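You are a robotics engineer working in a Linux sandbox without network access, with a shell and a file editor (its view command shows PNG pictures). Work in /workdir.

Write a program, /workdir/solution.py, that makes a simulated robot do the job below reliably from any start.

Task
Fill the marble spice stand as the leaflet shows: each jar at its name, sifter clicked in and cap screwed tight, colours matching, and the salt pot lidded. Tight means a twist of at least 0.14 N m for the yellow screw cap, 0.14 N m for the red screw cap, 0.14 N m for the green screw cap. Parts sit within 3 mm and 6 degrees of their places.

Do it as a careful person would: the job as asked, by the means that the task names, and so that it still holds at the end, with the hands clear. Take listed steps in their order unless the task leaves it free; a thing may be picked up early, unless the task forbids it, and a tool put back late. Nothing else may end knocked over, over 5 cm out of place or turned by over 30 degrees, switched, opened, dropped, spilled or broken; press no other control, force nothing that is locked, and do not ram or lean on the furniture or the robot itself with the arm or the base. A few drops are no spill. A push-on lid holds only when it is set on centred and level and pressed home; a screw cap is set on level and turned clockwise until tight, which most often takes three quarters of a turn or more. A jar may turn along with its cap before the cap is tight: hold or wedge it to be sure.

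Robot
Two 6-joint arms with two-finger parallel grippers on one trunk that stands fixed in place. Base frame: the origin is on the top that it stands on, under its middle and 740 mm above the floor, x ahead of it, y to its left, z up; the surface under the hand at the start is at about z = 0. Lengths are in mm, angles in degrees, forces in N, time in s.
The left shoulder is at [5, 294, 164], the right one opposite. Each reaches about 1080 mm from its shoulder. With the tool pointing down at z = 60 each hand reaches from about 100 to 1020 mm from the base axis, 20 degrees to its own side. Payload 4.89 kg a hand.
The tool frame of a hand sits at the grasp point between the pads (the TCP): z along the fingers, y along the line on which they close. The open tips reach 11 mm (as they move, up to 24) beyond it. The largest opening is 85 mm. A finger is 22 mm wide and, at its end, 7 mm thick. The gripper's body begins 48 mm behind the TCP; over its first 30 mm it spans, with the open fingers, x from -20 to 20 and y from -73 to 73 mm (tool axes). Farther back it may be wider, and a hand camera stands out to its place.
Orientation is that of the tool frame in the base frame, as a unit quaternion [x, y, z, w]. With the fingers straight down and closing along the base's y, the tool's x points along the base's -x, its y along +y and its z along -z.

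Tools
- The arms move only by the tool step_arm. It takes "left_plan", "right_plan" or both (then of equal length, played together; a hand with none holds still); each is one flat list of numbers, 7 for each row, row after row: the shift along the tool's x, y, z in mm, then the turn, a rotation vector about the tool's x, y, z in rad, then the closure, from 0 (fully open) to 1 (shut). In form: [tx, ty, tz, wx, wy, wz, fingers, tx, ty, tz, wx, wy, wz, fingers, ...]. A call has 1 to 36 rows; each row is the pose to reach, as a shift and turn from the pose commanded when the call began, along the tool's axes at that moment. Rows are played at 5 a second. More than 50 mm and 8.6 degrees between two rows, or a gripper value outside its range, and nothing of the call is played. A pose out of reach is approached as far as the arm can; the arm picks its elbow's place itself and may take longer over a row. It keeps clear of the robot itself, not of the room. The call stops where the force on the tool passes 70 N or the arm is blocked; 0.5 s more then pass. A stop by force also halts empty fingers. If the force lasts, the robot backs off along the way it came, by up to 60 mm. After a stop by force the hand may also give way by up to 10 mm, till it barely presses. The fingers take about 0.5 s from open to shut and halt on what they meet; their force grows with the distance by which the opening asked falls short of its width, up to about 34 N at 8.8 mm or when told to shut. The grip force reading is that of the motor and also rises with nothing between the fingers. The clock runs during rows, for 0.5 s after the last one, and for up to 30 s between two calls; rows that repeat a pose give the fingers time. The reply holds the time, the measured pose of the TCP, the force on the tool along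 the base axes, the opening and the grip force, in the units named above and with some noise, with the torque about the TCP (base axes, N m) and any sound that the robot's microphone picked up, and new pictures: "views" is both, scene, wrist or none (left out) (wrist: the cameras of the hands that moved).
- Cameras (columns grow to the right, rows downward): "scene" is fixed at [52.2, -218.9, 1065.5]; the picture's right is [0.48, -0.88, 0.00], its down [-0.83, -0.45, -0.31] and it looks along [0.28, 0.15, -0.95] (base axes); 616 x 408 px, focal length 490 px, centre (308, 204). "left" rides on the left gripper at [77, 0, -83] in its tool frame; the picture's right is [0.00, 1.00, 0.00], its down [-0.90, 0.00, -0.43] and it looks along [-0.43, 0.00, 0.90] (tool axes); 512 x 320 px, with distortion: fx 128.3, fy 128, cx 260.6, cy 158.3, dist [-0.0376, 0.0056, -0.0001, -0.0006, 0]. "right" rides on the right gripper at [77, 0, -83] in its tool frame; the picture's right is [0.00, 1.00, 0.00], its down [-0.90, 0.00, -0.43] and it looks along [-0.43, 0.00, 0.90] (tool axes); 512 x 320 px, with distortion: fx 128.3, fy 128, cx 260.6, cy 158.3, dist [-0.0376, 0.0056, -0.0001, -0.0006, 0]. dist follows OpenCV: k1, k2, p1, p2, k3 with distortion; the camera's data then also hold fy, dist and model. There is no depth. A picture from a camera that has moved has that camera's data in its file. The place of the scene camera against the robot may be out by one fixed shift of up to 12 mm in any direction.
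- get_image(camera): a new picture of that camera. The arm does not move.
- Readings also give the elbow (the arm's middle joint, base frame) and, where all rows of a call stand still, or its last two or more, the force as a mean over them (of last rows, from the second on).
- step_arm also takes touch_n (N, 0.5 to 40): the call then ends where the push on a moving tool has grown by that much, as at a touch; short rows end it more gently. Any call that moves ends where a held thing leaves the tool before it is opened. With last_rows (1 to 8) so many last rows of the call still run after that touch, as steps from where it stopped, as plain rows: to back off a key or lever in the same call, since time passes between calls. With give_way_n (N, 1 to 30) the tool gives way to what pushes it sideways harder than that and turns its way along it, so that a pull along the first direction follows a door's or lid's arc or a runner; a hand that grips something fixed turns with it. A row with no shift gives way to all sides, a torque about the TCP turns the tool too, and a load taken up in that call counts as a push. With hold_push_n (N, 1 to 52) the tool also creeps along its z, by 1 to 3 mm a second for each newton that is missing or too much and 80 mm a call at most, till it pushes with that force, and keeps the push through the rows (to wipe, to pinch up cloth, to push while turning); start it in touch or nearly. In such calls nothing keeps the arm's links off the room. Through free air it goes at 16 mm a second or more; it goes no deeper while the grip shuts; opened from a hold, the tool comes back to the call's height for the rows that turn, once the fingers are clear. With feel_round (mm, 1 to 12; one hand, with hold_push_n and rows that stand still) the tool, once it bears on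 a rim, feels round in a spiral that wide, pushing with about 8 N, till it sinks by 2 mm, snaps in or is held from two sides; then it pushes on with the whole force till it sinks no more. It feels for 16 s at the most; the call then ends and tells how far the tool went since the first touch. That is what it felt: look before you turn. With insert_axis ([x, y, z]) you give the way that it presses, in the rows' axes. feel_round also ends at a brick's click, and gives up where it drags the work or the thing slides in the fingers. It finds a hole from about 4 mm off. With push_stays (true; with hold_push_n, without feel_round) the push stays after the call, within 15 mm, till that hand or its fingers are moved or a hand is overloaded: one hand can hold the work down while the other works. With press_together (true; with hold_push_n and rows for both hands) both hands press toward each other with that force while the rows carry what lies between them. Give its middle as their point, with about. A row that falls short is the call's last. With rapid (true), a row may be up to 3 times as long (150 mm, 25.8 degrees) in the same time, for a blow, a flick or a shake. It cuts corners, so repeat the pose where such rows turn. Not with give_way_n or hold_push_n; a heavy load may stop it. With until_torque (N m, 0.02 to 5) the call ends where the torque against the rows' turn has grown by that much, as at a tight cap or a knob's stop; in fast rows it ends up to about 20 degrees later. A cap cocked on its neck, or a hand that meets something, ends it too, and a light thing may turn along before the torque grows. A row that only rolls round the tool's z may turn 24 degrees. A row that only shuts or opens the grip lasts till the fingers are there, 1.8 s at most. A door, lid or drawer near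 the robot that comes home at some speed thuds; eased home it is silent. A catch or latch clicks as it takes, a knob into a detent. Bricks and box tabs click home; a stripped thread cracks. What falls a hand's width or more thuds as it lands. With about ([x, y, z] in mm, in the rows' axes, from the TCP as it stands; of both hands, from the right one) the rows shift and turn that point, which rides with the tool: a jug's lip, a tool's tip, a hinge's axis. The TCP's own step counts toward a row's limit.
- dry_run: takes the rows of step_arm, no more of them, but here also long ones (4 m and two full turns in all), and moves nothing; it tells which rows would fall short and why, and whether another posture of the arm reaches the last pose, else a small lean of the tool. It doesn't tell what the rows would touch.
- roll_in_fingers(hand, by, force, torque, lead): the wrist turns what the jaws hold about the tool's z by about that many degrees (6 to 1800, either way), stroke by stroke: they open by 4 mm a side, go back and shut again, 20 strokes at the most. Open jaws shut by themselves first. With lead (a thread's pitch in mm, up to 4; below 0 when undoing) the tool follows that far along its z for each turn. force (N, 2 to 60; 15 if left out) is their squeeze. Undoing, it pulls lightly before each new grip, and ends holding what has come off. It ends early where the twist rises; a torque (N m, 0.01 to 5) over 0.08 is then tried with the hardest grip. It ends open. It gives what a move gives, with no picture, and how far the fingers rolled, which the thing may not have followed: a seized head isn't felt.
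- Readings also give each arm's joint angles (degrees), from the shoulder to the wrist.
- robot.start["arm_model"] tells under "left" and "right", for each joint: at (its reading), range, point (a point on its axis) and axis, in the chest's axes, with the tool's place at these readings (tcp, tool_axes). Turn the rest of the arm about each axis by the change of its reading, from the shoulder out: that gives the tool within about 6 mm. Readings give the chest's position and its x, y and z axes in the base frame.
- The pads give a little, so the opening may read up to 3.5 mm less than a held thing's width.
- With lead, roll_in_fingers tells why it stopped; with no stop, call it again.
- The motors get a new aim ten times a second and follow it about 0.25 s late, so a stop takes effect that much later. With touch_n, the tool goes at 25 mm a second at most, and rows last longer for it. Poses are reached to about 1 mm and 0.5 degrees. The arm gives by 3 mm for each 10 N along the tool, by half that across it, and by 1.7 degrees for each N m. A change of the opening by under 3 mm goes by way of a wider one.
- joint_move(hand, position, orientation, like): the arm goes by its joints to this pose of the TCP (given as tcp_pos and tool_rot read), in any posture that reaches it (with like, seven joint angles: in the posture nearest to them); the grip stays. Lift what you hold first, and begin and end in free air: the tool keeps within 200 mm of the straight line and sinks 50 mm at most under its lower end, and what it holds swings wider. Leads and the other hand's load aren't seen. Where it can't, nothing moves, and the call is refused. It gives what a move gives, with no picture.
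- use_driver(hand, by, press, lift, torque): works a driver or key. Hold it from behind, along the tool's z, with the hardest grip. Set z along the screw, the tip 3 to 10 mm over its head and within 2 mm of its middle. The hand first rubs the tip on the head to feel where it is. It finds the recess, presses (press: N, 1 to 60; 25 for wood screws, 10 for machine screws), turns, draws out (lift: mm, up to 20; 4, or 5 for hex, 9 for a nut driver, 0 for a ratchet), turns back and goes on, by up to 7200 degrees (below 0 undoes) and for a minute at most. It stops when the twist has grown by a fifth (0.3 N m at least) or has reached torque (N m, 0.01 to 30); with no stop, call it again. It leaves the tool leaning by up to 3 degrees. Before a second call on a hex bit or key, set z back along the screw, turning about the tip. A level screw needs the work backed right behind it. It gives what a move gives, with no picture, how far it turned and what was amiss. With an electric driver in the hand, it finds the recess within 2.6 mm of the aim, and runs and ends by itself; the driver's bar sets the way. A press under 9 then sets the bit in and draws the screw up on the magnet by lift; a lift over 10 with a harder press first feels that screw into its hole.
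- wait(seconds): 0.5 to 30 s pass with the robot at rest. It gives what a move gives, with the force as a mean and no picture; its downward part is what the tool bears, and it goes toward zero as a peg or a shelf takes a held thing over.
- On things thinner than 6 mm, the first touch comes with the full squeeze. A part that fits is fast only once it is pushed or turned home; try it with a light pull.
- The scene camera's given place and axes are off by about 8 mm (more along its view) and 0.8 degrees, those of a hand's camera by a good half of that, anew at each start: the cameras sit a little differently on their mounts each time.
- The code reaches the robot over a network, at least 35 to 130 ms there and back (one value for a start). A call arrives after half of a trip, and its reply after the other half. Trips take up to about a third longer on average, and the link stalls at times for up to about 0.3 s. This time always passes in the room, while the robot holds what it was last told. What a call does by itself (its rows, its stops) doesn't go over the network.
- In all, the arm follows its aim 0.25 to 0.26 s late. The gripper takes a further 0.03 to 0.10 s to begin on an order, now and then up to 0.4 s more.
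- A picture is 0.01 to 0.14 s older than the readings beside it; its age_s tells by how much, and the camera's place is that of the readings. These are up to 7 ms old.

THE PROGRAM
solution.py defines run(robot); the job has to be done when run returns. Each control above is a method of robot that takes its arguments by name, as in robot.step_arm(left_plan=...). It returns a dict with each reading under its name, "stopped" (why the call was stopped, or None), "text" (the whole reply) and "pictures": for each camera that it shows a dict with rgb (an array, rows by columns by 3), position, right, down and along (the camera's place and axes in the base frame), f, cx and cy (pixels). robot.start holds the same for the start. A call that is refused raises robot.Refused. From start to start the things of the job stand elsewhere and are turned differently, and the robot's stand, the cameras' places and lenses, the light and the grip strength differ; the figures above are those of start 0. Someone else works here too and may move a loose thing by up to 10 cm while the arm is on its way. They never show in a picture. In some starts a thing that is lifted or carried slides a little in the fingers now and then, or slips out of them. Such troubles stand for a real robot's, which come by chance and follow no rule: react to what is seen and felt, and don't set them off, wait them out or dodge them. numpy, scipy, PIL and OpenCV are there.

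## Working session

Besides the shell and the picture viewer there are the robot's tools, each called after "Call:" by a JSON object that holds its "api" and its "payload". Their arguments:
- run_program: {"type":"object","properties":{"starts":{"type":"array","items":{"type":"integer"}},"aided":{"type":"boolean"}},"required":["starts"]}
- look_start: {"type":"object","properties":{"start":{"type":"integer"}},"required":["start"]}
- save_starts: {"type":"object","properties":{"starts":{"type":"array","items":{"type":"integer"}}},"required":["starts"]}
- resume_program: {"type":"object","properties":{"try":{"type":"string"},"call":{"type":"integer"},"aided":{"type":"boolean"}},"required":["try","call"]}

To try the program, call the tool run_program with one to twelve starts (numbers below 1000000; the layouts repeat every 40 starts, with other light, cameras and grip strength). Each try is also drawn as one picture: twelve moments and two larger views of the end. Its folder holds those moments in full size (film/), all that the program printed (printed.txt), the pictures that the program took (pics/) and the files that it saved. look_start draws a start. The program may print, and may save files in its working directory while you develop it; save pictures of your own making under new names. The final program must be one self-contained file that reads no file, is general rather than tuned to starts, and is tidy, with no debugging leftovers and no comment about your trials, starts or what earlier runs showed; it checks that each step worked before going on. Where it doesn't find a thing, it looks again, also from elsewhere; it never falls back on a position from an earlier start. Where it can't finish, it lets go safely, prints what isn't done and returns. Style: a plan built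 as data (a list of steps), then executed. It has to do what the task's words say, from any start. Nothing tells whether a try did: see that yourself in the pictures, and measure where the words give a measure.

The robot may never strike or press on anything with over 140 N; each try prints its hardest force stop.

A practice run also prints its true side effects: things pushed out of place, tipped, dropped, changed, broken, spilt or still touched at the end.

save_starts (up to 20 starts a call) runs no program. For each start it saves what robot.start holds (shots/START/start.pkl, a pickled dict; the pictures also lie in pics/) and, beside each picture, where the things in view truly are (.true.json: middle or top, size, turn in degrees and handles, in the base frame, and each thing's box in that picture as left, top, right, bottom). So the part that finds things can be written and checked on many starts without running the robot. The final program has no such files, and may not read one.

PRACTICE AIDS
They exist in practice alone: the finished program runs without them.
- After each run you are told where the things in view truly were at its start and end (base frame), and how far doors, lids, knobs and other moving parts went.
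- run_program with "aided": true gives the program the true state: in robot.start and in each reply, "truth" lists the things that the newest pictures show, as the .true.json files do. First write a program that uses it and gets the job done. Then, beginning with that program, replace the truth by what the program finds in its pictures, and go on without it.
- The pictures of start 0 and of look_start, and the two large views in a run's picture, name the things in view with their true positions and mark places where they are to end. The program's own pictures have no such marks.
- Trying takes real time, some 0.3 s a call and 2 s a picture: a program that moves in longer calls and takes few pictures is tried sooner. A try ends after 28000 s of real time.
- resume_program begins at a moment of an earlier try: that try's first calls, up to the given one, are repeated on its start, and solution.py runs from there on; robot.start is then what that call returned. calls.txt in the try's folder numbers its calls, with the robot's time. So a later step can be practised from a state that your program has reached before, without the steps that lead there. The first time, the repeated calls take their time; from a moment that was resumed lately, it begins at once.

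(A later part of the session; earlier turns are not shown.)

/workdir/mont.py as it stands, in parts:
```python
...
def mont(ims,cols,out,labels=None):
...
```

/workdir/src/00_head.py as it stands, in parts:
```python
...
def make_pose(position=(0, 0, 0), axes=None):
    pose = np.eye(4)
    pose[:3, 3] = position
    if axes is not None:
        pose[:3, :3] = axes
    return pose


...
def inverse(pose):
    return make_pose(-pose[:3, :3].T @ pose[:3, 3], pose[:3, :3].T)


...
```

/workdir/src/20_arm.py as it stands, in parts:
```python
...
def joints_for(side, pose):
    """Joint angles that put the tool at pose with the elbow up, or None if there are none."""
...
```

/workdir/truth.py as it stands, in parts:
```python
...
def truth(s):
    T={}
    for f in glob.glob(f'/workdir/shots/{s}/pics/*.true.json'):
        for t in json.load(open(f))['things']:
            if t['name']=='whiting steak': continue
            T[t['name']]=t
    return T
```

```bash
cd /workdir && cat src/10_things.py src/20_arm.py dev/load.py
```

```text
# ------------------------------------------------------------------------ the things of the job

# A thing's frame has its origin in the middle of its foot and z along its axis.  A piece is an
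# upright cylinder or square prism; a grip is the width, the height of the hold on the axis and
# the distance of that hold from the finger tips.
Piece = namedtuple('Piece', 'square radius bottom top')
Grip = namedtuple('Grip', 'width height depth')
Kind = namedtuple('Kind', 'name pieces grip')
Solid = namedtuple('Solid', 'pose half round')

JAR = Kind('jar', [Piece(True, 22, 0, 72), Piece(False, 18, 72, 88)], Grip(44, 55, 14))
POT = Kind('pot', [Piece(False, 22, 0, 55)], Grip(44, 43, 12))
CAP = Kind('cap', [Piece(False, 22, 0, 20)], Grip(44, 12, 8))
SIFTER = Kind('sifter', [Piece(False, 14, 0, 7), Piece(False, 18, 7, 10)], Grip(36, 8.5, 4))
LID = Kind('lid', [Piece(False, 16.5, 0, 8), Piece(False, 23, 8, 14), Piece(False, 9, 14, 28)],
           Grip(18, 23.5, 7))

STAND_HALF = np.array([155.0, 40.0, 20.0])
STAND_TOP = 40.0
POCKET_FLOOR = 14.0
POCKETS = {'yellow': -112.5, 'red': -37.5, 'green': 37.5, 'blue': 112.5}
STRIP_Y, STRIP_HALF = -33.0, (21.9, 3.8)
BOARD_TOP = 8.0
LEAFLET_WIDTH, LEAFLET_LENGTH, LEAFLET_LEAN = 420.0, 297.0, 27.0


def box(low, high, frame=np.eye(4)):
    low, high = np.array(low, float), np.array(high, float)
    return Solid(frame @ make_pose((low + high) / 2), (high - low) / 2, False)


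def rod(a, b, radius):
    a, b = np.array(a, float), np.array(b, float)
    along = unit(b - a)
    across = unit(np.cross(Y, along))
    axes = np.c_[across, np.cross(along, across), along]
    half = np.array([radius, radius, np.linalg.norm(b - a) / 2])
    return Solid(make_pose((a + b) / 2, axes), half, True)


class Solids:
    """Boxes and cylinders, for measuring how far balls (rows x, y, z, radius) stay from them."""

    def __init__(self, solids):
        self.middles = np.array([s.pose[:3, 3] for s in solids])
        self.axes = np.array([s.pose[:3, :3] for s in solids])
        self.halves = np.array([s.half for s in solids])
        self.round = np.array([s.round for s in solids])

    def gaps(self, balls):
        local = (balls[None, :, :3] - self.middles[:, None]) @ self.axes
        out = np.abs(local) - self.halves[:, None]
        radial = np.hypot(local[self.round, :, 0], local[self.round, :, 1])
        out[self.round, :, 0] = radial - self.halves[self.round, :1]
        out[self.round, :, 1] = -1e3
        distance = np.linalg.norm(np.maximum(out, 0), axis=2) + np.minimum(out.max(axis=2), 0)
        return distance.min(axis=0) - balls[:, 3]


class Part:
    """A loose part; pose is None as long as it has not been found."""

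    def __init__(self, name, kind, colour):
        self.name, self.kind, self.colour = name, kind, colour
        self.pose = None
        self.fitted = False

    @property
    def height(self):
        return self.kind.pieces[-1].top

    @property
    def middle(self):
        return apply(self.pose, Z * self.height / 2)

    def solids(self):
        return [Solid(self.pose @ make_pose(Z * (p.bottom + p.top) / 2),
                      np.array([p.radius, p.radius, (p.top - p.bottom) / 2]), not p.square)
                for p in self.kind.pieces]

    def corners(self):
        """Points along the edges of the part, in its own frame."""
        points = []
        for piece in self.kind.pieces:
            outline = ring(16)
            if piece.square:
                outline /= np.abs(outline).max(axis=1, keepdims=True)
            points += [outline * piece.radius + Z * z for z in (piece.bottom, piece.top)]
        return np.vstack(points)

    def lowest(self, pose):
        return apply(pose, self.corners())[:, 2].min()


class Room:
    """What is known of the counter and of all that stands on it."""

    def __init__(self):
        self.stand = None
        self.leaflet = None
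        self.left_wall = 580.0
        parts = [Part(f'{spice} jar', JAR, colour) for spice, colour in
                 (('turmeric', 'yellow'), ('paprika', 'red'), ('parsley', 'green'))]
        parts += [Part(f'{colour} {kind.name}', kind, colour)
                  for kind in (SIFTER, CAP) for colour in ('yellow', 'red', 'green')]
        parts += [Part('salt pot', POT, 'blue'), Part('salt pot lid', LID, 'brown')]
        self.parts = {part.name: part for part in parts}

    def pocket(self, colour):
        return self.stand @ make_pose((POCKETS[colour], 0, POCKET_FLOOR))

    def furniture(self):
        solids = [box((-400, self.left_wall, -50), (900, 1200, 1500)),
                  box((685, -1200, -50), (1200, 1200, 1500)),
                  rod((0, 0, 0), (0, 0, 120), 55),
                  box((-130, -27, 110), (72, 27, 145)),
                  rod((0, 0, 130), (-200, 0, 800), 22)]
        if self.leaflet is not None:
            half = LEAFLET_WIDTH / 2
            face = self.leaflet @ make_pose(axes=turn(Y, LEAFLET_LEAN))
            solids += [box((0, -half, 0), (30, half, LEAFLET_LENGTH), face),
                       box((0, -half, 0), (193, half, 6), self.leaflet),
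                       box((90, -half, 0), (193, half, 170), self.leaflet)]
        return solids

    def obstacles(self, without=()):
        solids = self.furniture()
        if self.stand is not None and 'stand' not in without:
            solids.append(Solid(self.stand @ make_pose(Z * STAND_HALF[2]), STAND_HALF, False))
        for part in self.parts.values():
            if part.pose is not None and part not in without:
                solids += part.solids()
        return Solids(solids)


# -------------------------------------------------------------------------------- the arm model

MIRROR = {'left': np.array([1.0, -1.0, 1.0]), 'right': np.ones(3)}
SHOULDER = np.array([60.0, -420.0, 164.0])
UPPER_ARM, FOREARM, WRIST_OFFSET, WRIST_LINK, TOOL_LENGTH = 425.0, 392.0, 134.0, 100.0, 242.0
JOINT_LOW = np.array([-166, -92, 8, -60, 20, -168])
JOINT_HIGH = np.array([166, 108, 162.5, 265, 160, 168])
SELF_MARGIN = 40.0
OPEN = 85.0


def joints_for(side, pose):
    """Joint angles that put the tool at pose with the elbow up, or None if there are none."""
    mirror = MIRROR[side]
    x, z = pose[:3, 0] * mirror, pose[:3, 2] * mirror
    wrist = pose[:3, 3] * mirror - TOOL_LENGTH * z - SHOULDER
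    radius = np.hypot(wrist[0], wrist[1])
    if radius <= WRIST_OFFSET:
        return None
    pan = np.arctan2(wrist[1], wrist[0]) - np.arcsin(WRIST_OFFSET / radius)
    ahead, aside = np.array([[np.cos(pan), np.sin(pan), 0], [-np.sin(pan), np.cos(pan), 0]])
    link = unit(np.cross(z, aside))
    end = wrist - WRIST_LINK * link
    out, up = end @ ahead, end[2]
    cosine = (out ** 2 + up ** 2 - UPPER_ARM ** 2 - FOREARM ** 2) / (2 * UPPER_ARM * FOREARM)
    if abs(cosine) > 1:
        return None
    elbow = np.arccos(cosine)
    lift = np.arctan2(out, up) - np.arctan2(FOREARM * np.sin(elbow), UPPER_ARM + FOREARM * cosine)
    joints = np.degrees([pan, lift, elbow, lift + elbow + np.arctan2(link[2], link @ ahead),
                         np.arccos(z @ aside), np.arctan2(np.cross(x, link) @ z, -link @ x)])
    return joints if np.all((joints > JOINT_LOW) & (joints < JOINT_HIGH)) else None


def tip_reach(width):
    """How far the finger tips reach beyond the tool's centre at this opening."""
    return 57.15 * np.sqrt(1 - (width / 114.3 - 0.1) ** 2) - 32.8


def finger_balls(width):
    tip = tip_reach(width)
    return np.array([(x, side * (width / 2 + radius), tip - back, radius)
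                     for side in (1, -1) for x in (-7.5, 0, 7.5)
                     for back, radius in ((3.5, 3.5), (12, 4), (22, 5), (33, 6))])


def palm_balls(width):
    balls = [(0, 0, -68, 20), (0, 0, -100, 44), (0, 0, -135, 42), (-42, 0, -105, 15),
             (58, 0, -108, 10), (82, 0, -96, 20)]
    for side in (1, -1):
        balls += [(0, side * (width / 2 + 13), tip_reach(width) - 48, 14),
                  (0, side * 24, -68, 20), (0, side * (45 + width / 10), -60, 20)]
    return np.array(balls, float)


def place_balls(pose, balls):
    return np.c_[apply(pose, balls[:, :3]), balls[:, 3]]


def ball_gap(a, b):
    distance = np.linalg.norm(a[:, None, :3] - b[None, :, :3], axis=2)
    return (distance - a[:, None, 3] - b[None, :, 3]).min()


class Posture:
    """An arm at given joint angles, as balls in the base frame."""

    def __init__(self, side, joints, width):
        pan, lift, elbow, bend, swing, roll = np.radians(joints)
        mirror = MIRROR[side]
        ahead, aside = np.array([[np.cos(pan), np.sin(pan), 0], [-np.sin(pan), np.cos(pan), 0]])
        knee = SHOULDER + UPPER_ARM * (np.sin(lift) * ahead + np.cos(lift) * Z)
        end = knee + FOREARM * (np.sin(lift + elbow) * ahead + np.cos(lift + elbow) * Z)
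        link = np.cos(bend - lift - elbow) * ahead + np.sin(bend - lift - elbow) * Z
        wrist = end + WRIST_LINK * link + WRIST_OFFSET * aside
        z = np.cos(swing) * aside + np.sin(swing) * np.cross(aside, link)
        x = -np.cos(roll) * link + np.sin(roll) * np.cross(link, z)

        def chain(a, b, radius, count):
            share = np.linspace(0, 1, count)[:, None]
            return np.c_[(a + share * (b - a)) * mirror, np.full(count, radius)]

        self.tool = make_pose((wrist + TOOL_LENGTH * z) * mirror,
                              np.c_[x * mirror, np.cross(z * mirror, x * mirror), z * mirror])
        self.post = np.vstack([chain(SHOULDER - 164 * Z, SHOULDER - 134 * Z, 71, 2),
                               chain(SHOULDER - 100 * Z, SHOULDER + 20 * Z, 60, 5),
                               chain(SHOULDER + 138 * aside, knee + 138 * aside, 50, 15)])
        self.housing = chain(SHOULDER + 60 * aside, SHOULDER + 150 * aside, 60, 4)
        self.forearm = np.vstack([chain(knee + 27 * aside, knee + 147 * aside, 56, 4),
                                  chain(knee + 7 * aside, end + 7 * aside, 39, 12)])
        self.wrist = np.vstack([chain(end - 13 * aside, end + 127 * aside, 40, 5),
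                                chain(wrist - 110 * link, wrist + 10 * link, 40, 5),
                                chain(wrist - 20 * z, wrist + 70 * z, 40, 4)])
        self.palm = place_balls(self.tool, palm_balls(width))
        self.fingers = place_balls(self.tool, finger_balls(width))
        self.links = np.vstack([self.post, self.housing, self.forearm, self.wrist, self.palm])

    def self_gap(self):
        """Room left before the hand comes nearer to its own arm than the robot allows."""
        front = np.vstack([self.wrist, self.palm, self.fingers[::4]])
        return min(ball_gap(front, self.post) - SELF_MARGIN, ball_gap(front, self.housing) - 10)

    def gap_to(self, other):
        mine, theirs = (np.vstack([p.links, p.fingers[::4]]) for p in (self, other))
        return ball_gap(mine, theirs) - SELF_MARGIN

    def room_gap(self, obstacles):
        arm = np.vstack([self.forearm, self.wrist, self.palm])
        return min(obstacles.gaps(arm).min() - 8, obstacles.gaps(self.fingers).min(),
                   (arm[:, 2] - arm[:, 3]).min() - BOARD_TOP - 6)


import glob,sys,os,pickle,time
sys.path.insert(0,'/workdir')
for f in sorted(glob.glob('/workdir/src/*.py')): exec(compile(open(f).read(),f,'exec'))
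np.set_printoptions(precision=2,suppress=True,linewidth=200)
```

```bash
cd /workdir && cat dev/xbase.py dev/cal.py dev/vis0.py truth.py mont.py
```

```text
import pickle, time
import numpy as np
from scipy.spatial.transform import Rotation as Rot
np.set_printoptions(precision=2, suppress=True, linewidth=200)
DOWN=np.diag([-1.,1,-1])
def rot(axis,deg):
    a=np.array({'x':[1,0,0],'y':[0,1,0],'z':[0,0,1]}[axis] if isinstance(axis,str) else axis,float)
    return Rot.from_rotvec(a/np.linalg.norm(a)*np.radians(deg)).as_matrix()
def Rd(yaw=0,pitch=0): return rot('z',yaw)@rot('y',-pitch)@DOWN
class X:
    def __init__(s,robot):
        s.r=robot; s.st=dict(robot.start); s.cmd={h:s.pose(h) for h in('left','right')}
        s.g={h:(0. if s.st[h+'_grip_width']>83 else 1.) for h in s.cmd}; s.T={}; s.shots=[]; s.up(robot.start)
    def pose(s,h): return np.array(s.st[h+'_tcp_pos'],float),Rot.from_quat(s.st[h+'_tool_rot']).as_matrix()
    def up(s,r,tag=''):
        s.st.update(r)
        for t in r.get('truth',[]) or []: s.T[t['name']]=t
        for c,p in (r.get('pictures') or {}).items():
            s.shots.append(dict(tag=tag,cam=c,pic=p,pose={h:s.pose(h) for h in s.cmd},width={h:s.st[h+'_grip_width'] for h in s.cmd},truth=r.get('truth')))
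        return r
    def save(s,n='shots.pkl'): pickle.dump(s.shots,open(n,'wb'))
    def shot(s,c,tag=''): return s.up(s.r.get_image(camera=c),tag)
    def sync(s,h): s.cmd[h]=s.pose(h)
    def move(s,h,p=None,R=None,g=None,hold=2,step=40,**k):
        p0,R0=s.cmd[h]; p=p0 if p is None else np.array(p,float); R=R0 if R is None else R
        g=s.g[h] if g is None else g; s.g[h]=g
        d=R0.T@(p-p0); w=Rot.from_matrix(R0.T@R).as_rotvec()
        n=int(max(np.linalg.norm(d)/step,np.degrees(np.linalg.norm(w))/8))+1
        rows=[]
        for i in list(range(1,n+1))+[n]*hold: rows+=list(d*i/n)+list(w*i/n)+[g]
        r=s.up(s.r.step_arm(**{h+'_plan':[float(x) for x in rows]},**k))
        s.cmd[h]=(p,R)
        if r['stopped'] or 'hold_push_n' in k: print('  STOP',r['stopped']); s.sync(h)
        return r
    def rel(s,h,d,**k): return s.move(h,s.cmd[h][0]+d,**k)
    def show(s,h,tag=''):
        p,R=s.pose(h); pc,Rc=s.cmd[h]
        print(tag,'t',s.st['t'],h,p,'err',p-pc,np.degrees(Rot.from_matrix(R@Rc.T).as_rotvec()),'F',s.st[h+'_contact_force'],'w',s.st[h+'_grip_width'],s.st[h+'_gripper_force'])
    def extra(s,r):
        import re
        print('   |'.join(l for l in r['text'].split('\n') if not re.match(r'(t:|left_|right_|chest|left joints|right joints|pictures)',l)))
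    def tr(s,n):
        t=s.T[n]; return t['centre'],t['yaw'],t['tilt'],t['foot_top_z']
def fine(x,h,tgt,n=3,tol=.6):
    for i in range(n):
        e=np.array(tgt)-x.pose(h)[0]
        if np.abs(e).max()<tol: break
        x.rel(h,e,hold=1)
def G(w): return 1-w/85
def slot(x,i):
    t=x.T['marble spice stand']; a=np.radians(t['yaw']); u=np.array([np.cos(a),np.sin(a),0]); v=np.array([-u[1],u[0],0])
    return np.array([*t['centre'][:2],0])+u*(i-1.5)*75+v*SLOT_V
SLOT_V=0
def goto(x,h,p,R=None,g=None,tol=.6,n=3):
    x.sync(h); x.move(h,p,R,g=g,hold=1)
    for i in range(n):
        e=np.array(p)-x.pose(h)[0]
        if np.abs(e).max()<tol: break
        x.sync(h); x.move(h,p,R,hold=1)
    x.sync(h)
def pick(x,h,name,dz,w,yaw=0,g=1):
    c=np.array(x.T[name]['centre']); Rr=Rd(yaw)
    goto(x,h,[c[0],c[1],170],Rr,g=G(w),n=0); x.shot(h,name+' above'); c=np.array(x.T[name]['centre'])
    goto(x,h,c+[0,0,dz+25],Rr,n=0); x.shot(h,name+' near'); goto(x,h,c+[0,0,dz],Rr)
    r=x.move(h,g=g); x.show(h,name); x.extra(r)
    x.rel(h,[0,0,190-c[2]-dz]); x.shot(h,name+' held'); off=np.array(x.T[name]['centre'])-x.pose(h)[0]; print(' off',off,x.tr(name))
    return off
import sys,pickle; sys.path.insert(0,'dev'); sys.path.insert(0,'.')
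exec(open('src/00_head.py').read())
np.set_printoptions(precision=3,suppress=True,linewidth=200)
def project(pic,fix,P,intr=(0,0,0,0,0)):
    T=make_pose(pic['position'],np.array([pic['right'],pic['down'],pic['along']]).T)@small_pose(fix)
    q=apply(inverse(T),P); x=q[...,0]/q[...,2]; y=q[...,1]/q[...,2]
    k1,k2,p1,p2,k3=pic['dist']; k1=k1+intr[4]*.01; r2=x*x+y*y; f=1+k1*r2+k2*r2*r2
    x,y=x*f+2*p1*x*y+p2*(r2+2*x*x),y*f+p1*(r2+2*y*y)+2*p2*x*y
    return np.stack([(pic['f']+intr[0])*x+pic['cx']+intr[2],(pic['fy']+intr[0]+intr[1])*y+pic['cy']+intr[3]],-1)
def rect(cx,cy,a,b,z,na,nb):
    P=[];N=[]
    for s in(1,-1):
        for t in np.linspace(-1,1,na)*(a-2.5): P.append([cx+t,cy+s*b,z]);N.append([0,s,0])
        for t in np.linspace(-1,1,nb)*(b-2.5): P.append([cx+s*a,cy+t,z]);N.append([s,0,0])
    return np.array(P),np.array(N)
CUE=[(.5,.5,-1),(1,-.5,-.5),(-.5,1,-.5),(-.7,-.3,1)]
def stand(g):
    P,N=rect(0,0,155+g[0],40+g[1],40,50,14); C=[(.2,.3,.5)]*len(P)
    for i in range(4):
        p,n=rect((i-1.5)*(75+g[2]),-33+g[3],22+g[4],4+g[5],40,9,2); P=np.r_[P,p];N=np.r_[N,n];C+=[CUE[i]]*len(p)
    return P,N,np.array(C)
def find(pic,fix,intr,P,N,C,reach):
    uv=project(pic,fix,P,intr); t=unit(project(pic,fix,P+np.cross(N,Z),intr)-uv); n=np.c_[-t[:,1],t[:,0]]; n*=np.sign(((project(pic,fix,P+N,intr)-uv)*n).sum(1))[:,None]
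    s=np.arange(-reach-1.5,reach+1.51,.25); m=(uv[:,None]+s[None,:,None]*n[:,None]).astype(np.float32)
    pr=(cv2.remap(pic['rgb'].astype(np.float32),m[...,0],m[...,1],cv2.INTER_CUBIC,borderMode=cv2.BORDER_REPLICATE)*C[:,None]).sum(2)
    from scipy.ndimage import gaussian_filter1d as gf
    d=-gf(pr,2,axis=1,order=1,mode='nearest')*4; k=d[:,6:-6].argmax(1)+6; i=np.arange(len(P))
    a,b,c=d[i,k-1],d[i,k],d[i,k+1]; off=s[k]+.25*np.clip((a-c)/(2*(a-2*b+c)-1e-6),-1,1)
    ok=(b>12)&(uv[:,0]>4)&(uv[:,0]<508)&(uv[:,1]>4)&(uv[:,1]<316)&(np.abs(off)<reach-.2)&~((uv[:,1]>172)&((np.abs(uv[:,0]-258)>40)|(uv[:,1]>240)))
    return uv+off[:,None]*n,n,ok
S=pickle.load(open('runs/005_start0/shots.pkl','rb')); V=[S[i]['pic'] for i in (10,11,12,13,14,15,18,19)]
def unpack(v): return make_pose([v[0],v[1],0],turn(Z,v[2])),v[3:9],v[9:15],v[15:20]
for name,free in(('nominal intr',list(range(9))+[11,12,13,14]),('all geo',list(range(15))),('intr',list(range(9))+list(range(11,20)))):
  v=np.zeros(20); v[:3]=336,-64,-90
  for reach in(9,6,4,2.5,1.5,1.5):
    T,fix,g,intr=unpack(v); P,N,C=stand(g); M=[find(p,fix,intr,apply(T,P),N@T[:3,:3].T,C,reach) for p in V]
    fr=free if reach<3 else list(range(9))
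    def res(u):
        w=v.copy(); w[fr]=u; T,fix,g,intr=unpack(w); P=apply(T,stand(g)[0])
        return np.concatenate([((project(p,fix,P,intr)-m[0])*m[1]).sum(1)[m[2]] for p,m in zip(V,M)])
    r=least_squares(res,v[fr],loss='cauchy',f_scale=reach/6); v[fr]=r.x
  print(name,len(r.fun),np.median(np.abs(r.fun)),'stand',v[:3],'fix',v[3:9],'geo',v[9:15],'intr',v[15:])
import numpy as np,cv2,pickle
def proj(pic,P):
    Rm=np.array([pic['right'],pic['down'],pic['along']]); q=(np.asarray(P,float)-pic['position'])@Rm.T
    x=q[...,0]/q[...,2]; y=q[...,1]/q[...,2]
    if 'dist' in pic:
        k1,k2,p1,p2,k3=pic['dist']; r2=x*x+y*y; f=1+k1*r2+k2*r2*r2
        x,y=x*f+2*p1*x*y+p2*(r2+2*x*x),y*f+p1*(r2+2*y*y)+2*p2*x*y
    return np.stack([pic['f']*x+pic['cx'],pic.get('fy',pic['f'])*y+pic['cy']],-1)
def ortho(pic,c,u,v,w,h,s):
    a=(np.arange(int(w*s))+.5)/s-w/2; b=(np.arange(int(h*s))+.5)/s-h/2
    P=np.array(c,float)+a[None,:,None]*np.array(u)+b[:,None,None]*np.array(v)
    m=proj(pic,P).astype(np.float32)
    return cv2.remap(pic['rgb'],m[...,0],m[...,1],cv2.INTER_CUBIC)
import json,glob
def truth(s):
    T={}
    for f in glob.glob(f'/workdir/shots/{s}/pics/*.true.json'):
        for t in json.load(open(f))['things']:
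            if t['name']=='whiting steak': continue
            T[t['name']]=t
    return T
import sys,pickle,numpy as np,cv2
from PIL import Image
def mont(ims,cols,out,labels=None):
    h=max(i.shape[0] for i in ims);w=max(i.shape[1] for i in ims)
    rows=(len(ims)+cols-1)//cols
    M=np.zeros((rows*h,cols*w,3),np.uint8)
    for k,i in enumerate(ims):
        i=np.ascontiguousarray(i).copy()
        if labels: cv2.putText(i,str(labels[k]),(4,16),0,0.55,(255,255,0),2)
        M[k//cols*h:k//cols*h+i.shape[0],k%cols*w:k%cols*w+i.shape[1]]=i
    Image.fromarray(M).save(out)
if __name__=='__main__':
    for a in (0,10):
        ims=[pickle.load(open(f'shots/{s}/start.pkl','rb'))['pictures']['scene']['rgb'] for s in range(a,a+10)]
        mont(ims,3,f'v/m{a}.png',list(range(a,a+10)))
```

View /workdir/start0/pics/000_scene.png

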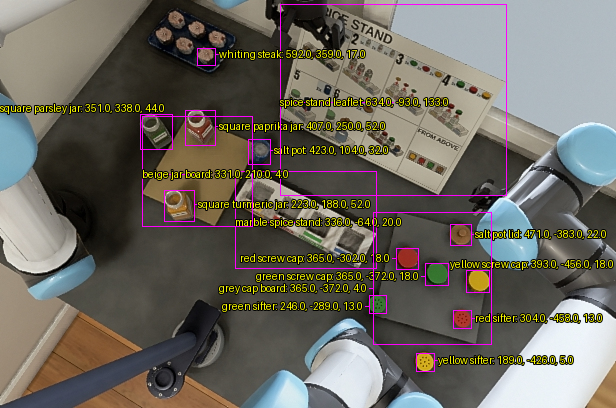

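```bash
cd /workdir && ls v runs && cat > /tmp/a.py <<'E'
import pickle,sys
sys.path.insert(0,'/workdir')
from mont import mont
S=pickle.load(open('runs/005_start0/shots.pkl','rb'))
print([(i,s['tag'],s['cam']) for i,s in enumerate(S)])
S2=pickle.load(open('runs/007_start0/shots.pkl','rb'))
print([(i,s['tag'],s['cam']) for i,s in enumerate(S2)])
st=pickle.load(open('shots/0/start.pkl','rb'))
print(st.keys()); print({k:v for k,v in st['pictures']['left'].items() if k!='rgb'})
print(st['text'][:1500])
mont([S[i]['pic']['rgb'] for i in (3,4,5,6,10,12)],3,'v/a.png')
E
python3 /tmp/a.py
```

```text
runs:
002_start1
004_start0
005_start0
006_start0
007_start0
008_start0
009_start0
010_start27

v:
a.png
b.png
m0.png
m10.png
m20.png
m30.png
map.png
[(0, '', 'scene'), (1, '', 'right'), (2, '', 'left'), (3, 'leaf', 'left'), (4, 'leaf', 'left'), (5, 'leaf', 'left'), (6, 'leaf', 'left'), (7, 'leaf', 'left'), (8, 'leaf', 'left'), (9, 'leaf', 'left'), (10, 'stand', 'left'), (11, 'stand', 'left'), (12, 'stand', 'left'), (13, 'stand', 'left'), (14, 'stand', 'left'), (15, 'stand', 'left'), (16, 'stand', 'left'), (17, 'stand', 'left'), (18, 'stand', 'left'), (19, 'stand', 'left'), (20, 'fingers', 'left'), (21, 'fingers', 'left')]
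[(0, '', 'scene'), (1, '', 'right'), (2, '', 'left'), (3, 'red sifter above', 'right'), (4, 'red sifter near', 'right'), (5, 'red sifter at', 'right'), (6, 'red sifter held', 'right'), (7, 'red sifter side', 'left'), (8, 'red sifter side', 'left'), (9, 'red sifter side', 'left'), (10, 'red screw cap above', 'right'), (11, 'red screw cap near', 'right'), (12, 'red screw cap at', 'right'), (13, 'red screw cap held', 'right'), (14, 'red screw cap side', 'left'), (15, 'red screw cap side', 'left'), (16, 'red screw cap side', 'left'), (17, 'salt pot lid above', 'right'), (18, 'salt pot lid near', 'right'), (19, 'salt pot lid at', 'right'), (20, 'salt pot lid held', 'right'), (21, 'salt pot lid side', 'left'), (22, 'salt pot lid side', 'left'), (23, 'salt pot lid side', 'left'), (24, 'square paprika jar above', 'left'), (25, 'square paprika jar at', 'left'), (26, 'square paprika jar held', 'left'), (27, 'square paprika jar side', 'right'), (28, 'square paprika jar side', 'right'), (29, 'square paprika jar side', 'right')]
dict_keys(['stopped', 'text', 't', 'left_tcp_pos', 'left_tool_rot', 'left_contact_force', 'left_torque', 'left_grip_width', 'left_gripper_force', 'left_joint angles', 'left_elbow', 'right_tcp_pos', 'right_tool_rot', 'right_contact_force', 'right_torque', 'right_grip_width', 'right_gripper_force', 'right_joint angles', 'right_elbow', 'chest position', 'chest axes', 'pictures', 'arm_model'])
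{'position': array([481.9,  55.6, 388.7]), 'right': array([-8.e-04,  1.e+00, -4.e-04]), 'down': array([9.030e-01, 9.000e-04, 4.297e-01]), 'along': array([ 0.4297, -0.    , -0.903 ]), 'f': 128.3, 'cx': 260.6, 'cy': 158.3, 'fy': 128.0, 'dist': array([-0.0376,  0.0056, -0.0001, -0.0006,  0.    ]), 'model': 'radial', 'age_s': 0.1}
t: 0.0
left_tcp_pos: [558.1, 55.9, 306.5]
left_tool_rot: [0.0, 1.0, 0.0, 0.0]
left_contact_force: [0.4, 0.6, 0.5]
left_torque: [0.0, -0.03, -0.01]
left_grip_width: 85.0
left_gripper_force: 0.1
left_joint angles: [23.6, 15.2, 0.0, 78.6, 93.8, 90.0, 23.6]
left_elbow: [158.8, 370.3, 573.0]
right_tcp_pos: [436.7, -403.0, 253.8]
right_tool_rot: [-0.001, 1.0, -0.001, 0.0]
right_contact_force: [-0.7, -0.2, -0.6]
right_torque: [0.0, 0.0, -0.01]
right_grip_width: 85.3
right_gripper_force: 0.0
right_joint angles: [-18.2, -18.2, 0.0, 118.8, 100.6, 90.1, -18.2]
right_elbow: [-64.6, -374.8, 567.2]
chest position: [-0.1, 0.1, 164.1]
chest axes: [[1.0, 0.0004, 0.0], [-0.0004, 1.0, 0.0], [0.0, 0.0, 1.0]]
```

```bash
cd /workdir && cat > /tmp/a.py <<'E'
import pickle,sys
sys.path.insert(0,'/workdir')
from mont import mont
S=pickle.load(open('runs/005_start0/shots.pkl','rb'))
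S2=pickle.load(open('runs/007_start0/shots.pkl','rb'))
mont([S[i]['pic']['rgb'] for i in (1,2,10,12)]+[S2[i]['pic']['rgb'] for i in (3,4,6,13,17,20,24,26)],3,'v/a.png')
E
python3 /tmp/a.py
```

```text
(no output)
```

View /workdir/v/a.png

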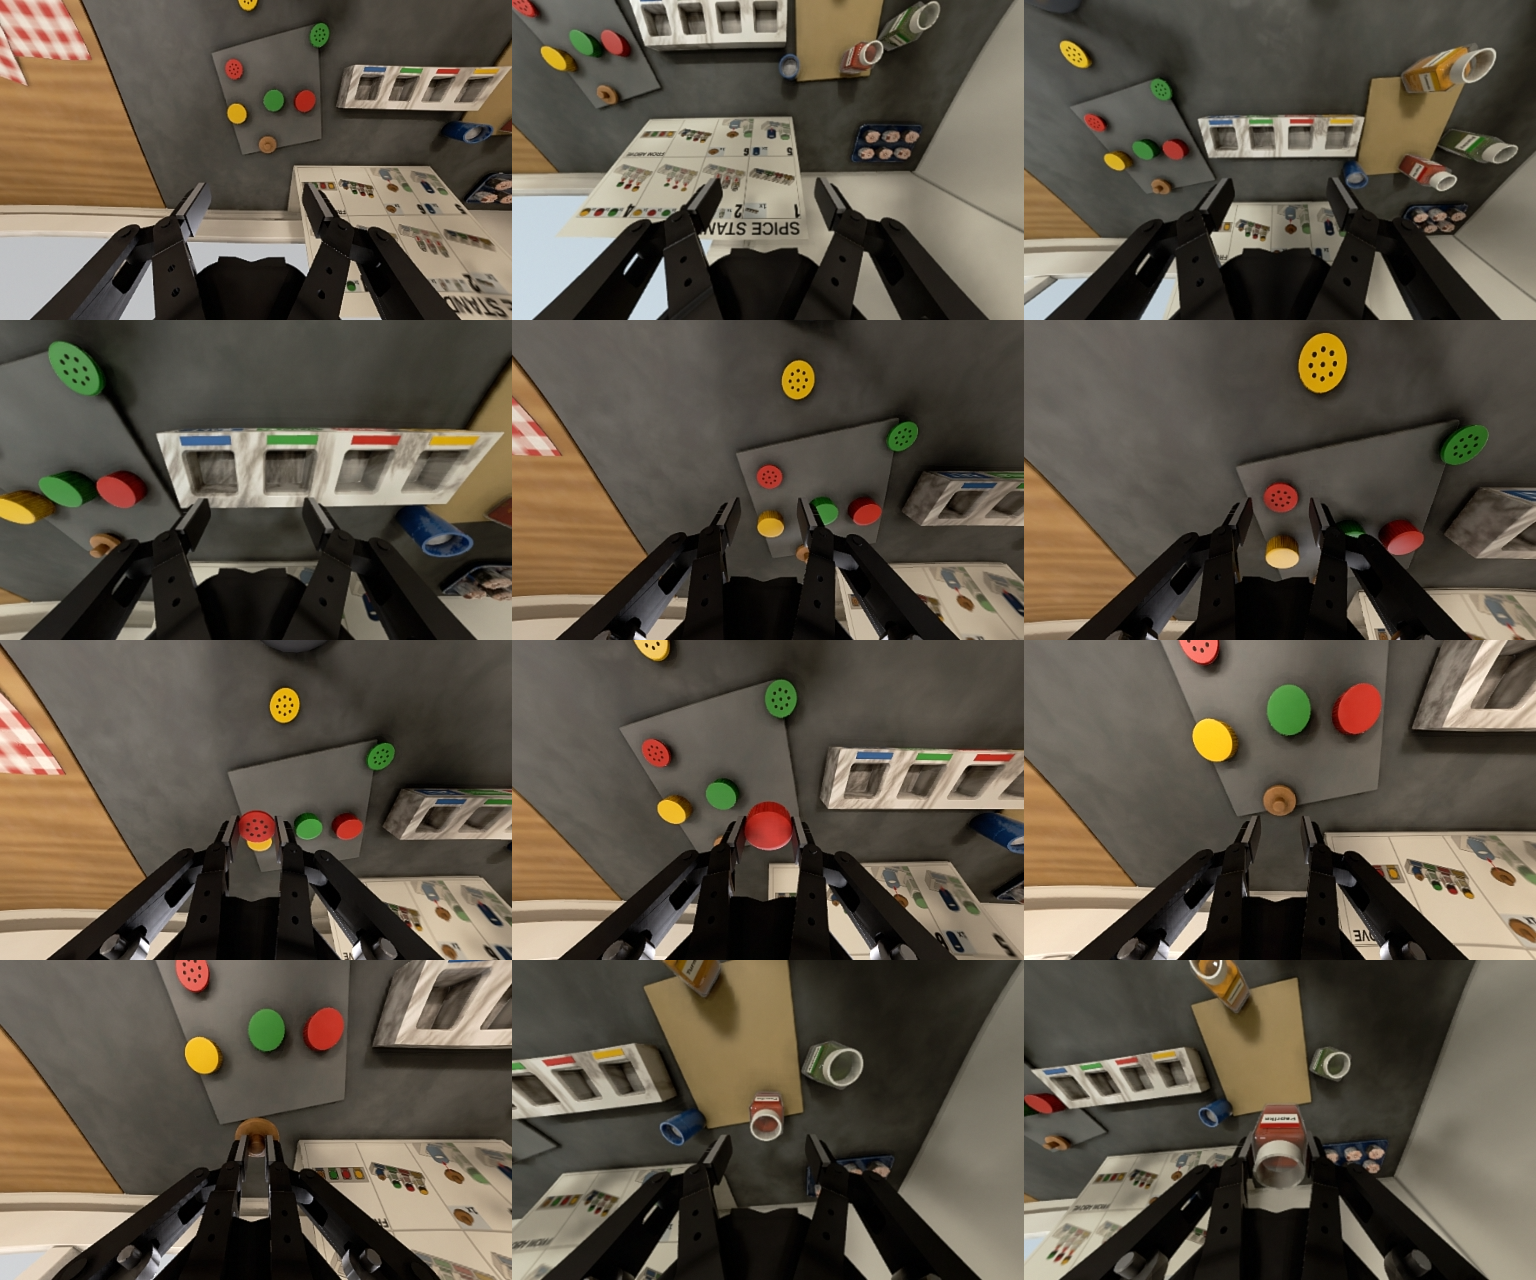

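```bash
cd /workdir && cat > /tmp/a.py <<'E'
exec(open('dev/load.py').read())
for s in (0,5,17,23):
    st=pickle.load(open(f'shots/{s}/start.pkl','rb'))
    for h in('left','right'):
        P=make_pose(st[h+'_tcp_pos'],Rotation.from_quat(st[h+'_tool_rot']).as_matrix())
        p=st['pictures'][h]; C=make_pose(p['position'],np.array([p['right'],p['down'],p['along']]).T)
        print(s,h,joints_for(h,P),st[h+'_joint angles'],(inverse(P)@C)[:3,3],(inverse(P)@C)[:3,2]*100,p['f'],p['cx'],p['cy'],p['rgb'].shape)
L=[]
for s in range(40):
    st=pickle.load(open(f'shots/{s}/start.pkl','rb'))
    L.append(st['left_tcp_pos']+st['right_tcp_pos']+st['chest position']+[st['pictures']['left']['f'],st['pictures']['right']['f']]+list(st['left_tool_rot']))
L=np.array(L);print(L.min(0),L.max(0))
from truth import truth
print(truth(0))
E
python3 /tmp/a.py
```

```text
0 left [23.62 15.15 78.61 93.76 90.   23.62] [23.6, 15.2, 0.0, 78.6, 93.8, 90.0, 23.6] [ 76.2  -0.3 -82.2] [-42.97   0.    90.3 ] 128.3 260.6 158.3 (320, 512, 3)
0 right [-18.16 -18.21 118.79 100.61  90.11 -18.27] [-18.2, -18.2, 0.0, 118.8, 100.6, 90.1, -18.2] [ 76.3   -0.61 -83.4 ] [-43.02  -0.05  90.27] 128.3 260.6 158.3 (320, 512, 3)
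5 left [26.93 18.93 72.06 90.98 90.   26.93] [26.9, 18.9, 0.0, 72.0, 91.0, 90.0, 27.0] [ 77.   -1.  -82.3] [-42.99  -0.07  90.28] 128.3 260.6 158.3 (320, 512, 3)
5 right [-66.74 -13.64 107.71  94.07  90.   -66.74] [-66.8, -13.6, 0.0, 107.7, 94.0, 90.0, -66.8] [ 77.3  -1.1 -83.6] [-42.99  -0.05  90.29] 128.3 260.6 158.3 (320, 512, 3)
17 left [ 15.04   6.7   95.21 101.91  90.    15.16] [15.1, 6.7, 0.0, 95.2, 101.9, 90.0, 15.1] [ 77.5   -0.64 -82.3 ] [-42.98  -0.05  90.29] 128.3 260.6 158.3 (320, 512, 3)
17 right [-7.67  7.04 89.93 97.11 90.21 -7.79] [-7.7, 7.0, 0.0, 89.9, 97.0, 90.2, -7.8] [ 77.53  -0.58 -83.25] [-42.86   0.1   90.36] 128.3 260.6 158.3 (320, 512, 3)
23 left [20.45 25.93 70.11 96.05 90.   20.45] [20.4, 25.9, 0.0, 70.2, 96.1, 90.0, 20.4] [ 78.3   0.2 -82. ] [-43.27  -0.16  90.15] 128.3 260.6 158.3 (320, 512, 3)
23 right [-17.4   -1.78  96.67  94.89  90.   -17.4 ] [-17.4, -1.8, 0.0, 96.6, 94.9, 90.0, -17.4] [ 78.    0.4 -83.4] [-43.22  -0.1   90.18] 128.3 260.6 158.3 (320, 512, 3)
[ 342.4  -34.8  251.5  337.4 -739.5  252.6   -0.3   -0.3  163.8  128.3  128.3   -0.     1.     0.     0. ] [646.3 514.2 361.3 653.2  -7.3 360.1   0.3   0.2 164.2 128.3 128.3   0.    1.    0.    0. ]
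{'marble spice stand': {'name': 'marble spice stand', 'centre': [336.0, -64.0, 20.0], 'size': [310.0, 80.0, 40.0], 'yaw': -90.0, 'tilt': 0, 'foot_top_z': [0.0, 40.0], 'box': [115, -8, 276, 52]}, 'square turmeric jar': {'name': 'square turmeric jar', 'centre': [223.0, 188.0, 52.0], 'size': [44.0, 44.0, 88.0], 'yaw': 41.0, 'tilt': 0, 'foot_top_z': [8.0, 96.0]}, 'square paprika jar': {'name': 'square paprika jar', 'centre': [407.0, 250.0, 52.0], 'size': [44.0, 44.0, 88.0], 'yaw': -96.0, 'tilt': 0, 'foot_top_z': [8.0, 96.0], 'box': [325, 39, 372, 75]}, 'square parsley jar': {'name': 'square parsley jar', 'centre': [351.0, 338.0, 44.0], 'size': [44.0, 44.0, 88.0], 'yaw': 156.0, 'tilt': 0, 'foot_top_z': [0.0, 88.0], 'box': [363, 0, 428, 53]}, 'salt pot': {'name': 'salt pot', 'centre': [423.0, 104.0, 32.0], 'size': [44.0, 44.0, 55.0], 'yaw': -140.0, 'tilt': 14, 'foot_top_z': [-3.0, 66.0], 'box': [267, 54, 289, 80]}, 'salt pot lid': {'name': 'salt pot lid', 'centre': [471.0, -383.0, 22.0], 'size': [46.0, 46.0, 28.0], 'yaw': 53.0, 'tilt': 0, 'foot_top_z': [8.0, 36.0], 'box': [85, 85, 107, 105]}, 'yellow sifter': {'name': 'yellow sifter', 'centre': [189.0, -426.0, 5.0], 'size': [36.0, 36.0, 10.0], 'yaw': -175.0, 'tilt': 0, 'foot_top_z': [0.0, 10.0]}, 'yellow screw cap': {'name': 'yellow screw cap', 'centre': [393.0, -456.0, 18.0], 'size': [44.0, 44.0, 20.0], 'yaw': 105.0, 'tilt': 0, 'foot_top_z': [8.0, 28.0], 'box': [29, 46, 65, 72]}, 'red sifter': {'name': 'red sifter', 'centre': [304.0, -458.0, 13.0], 'size': [36.0, 36.0, 10.0], 'yaw': 103.0, 'tilt': 0, 'foot_top_z': [8.0, 18.0], 'box': [-11, -14, 28, 18]}, 'red screw cap': {'name': 'red screw cap', 'centre': [365.0, -302.0, 18.0], 'size': [44.0, 44.0, 20.0], 'yaw': 111.0, 'tilt': 0, 'foot_top_z': [8.0, 28.0], 'box': [89, 30, 119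, 58]}, 'green sifter': {'name': 'green sifter', 'centre': [246.0, -289.0, 13.0], 'size': [36.0, 36.0, 10.0], 'yaw': 143.0, 'tilt': 0, 'foot_top_z': [8.0, 18.0]}, 'green screw cap': {'name': 'green screw cap', 'centre': [365.0, -372.0, 18.0], 'size': [44.0, 44.0, 20.0], 'yaw': 103.0, 'tilt': 0, 'foot_top_z': [8.0, 28.0], 'box': [57, 30, 92, 58]}, 'grey cap board': {'name': 'grey cap board', 'centre': [365.0, -372.0, 4.0], 'size': [220.0, 240.0, 8.0], 'yaw': -77.0, 'tilt': 0, 'foot_top_z': [0.0, 8.0], 'box': [-20, -17, 152, 108]}, 'spice stand leaflet': {'name': 'spice stand leaflet', 'centre': [634.0, -93.0, 133.0], 'size': [420.0, 193.0, 265.0], 'yaw': -90.0, 'tilt': 0, 'foot_top_z': [0.0, 265.0], 'box': [42, 117, 297, 241]}, 'beige jar board': {'name': 'beige jar board', 'centre': [331.0, 210.0, 4.0], 'size': [190.0, 220.0, 8.0], 'yaw': -85.0, 'tilt': 0, 'foot_top_z': [0.0, 8.0], 'box': [284, -8, 375, 83]}}
```

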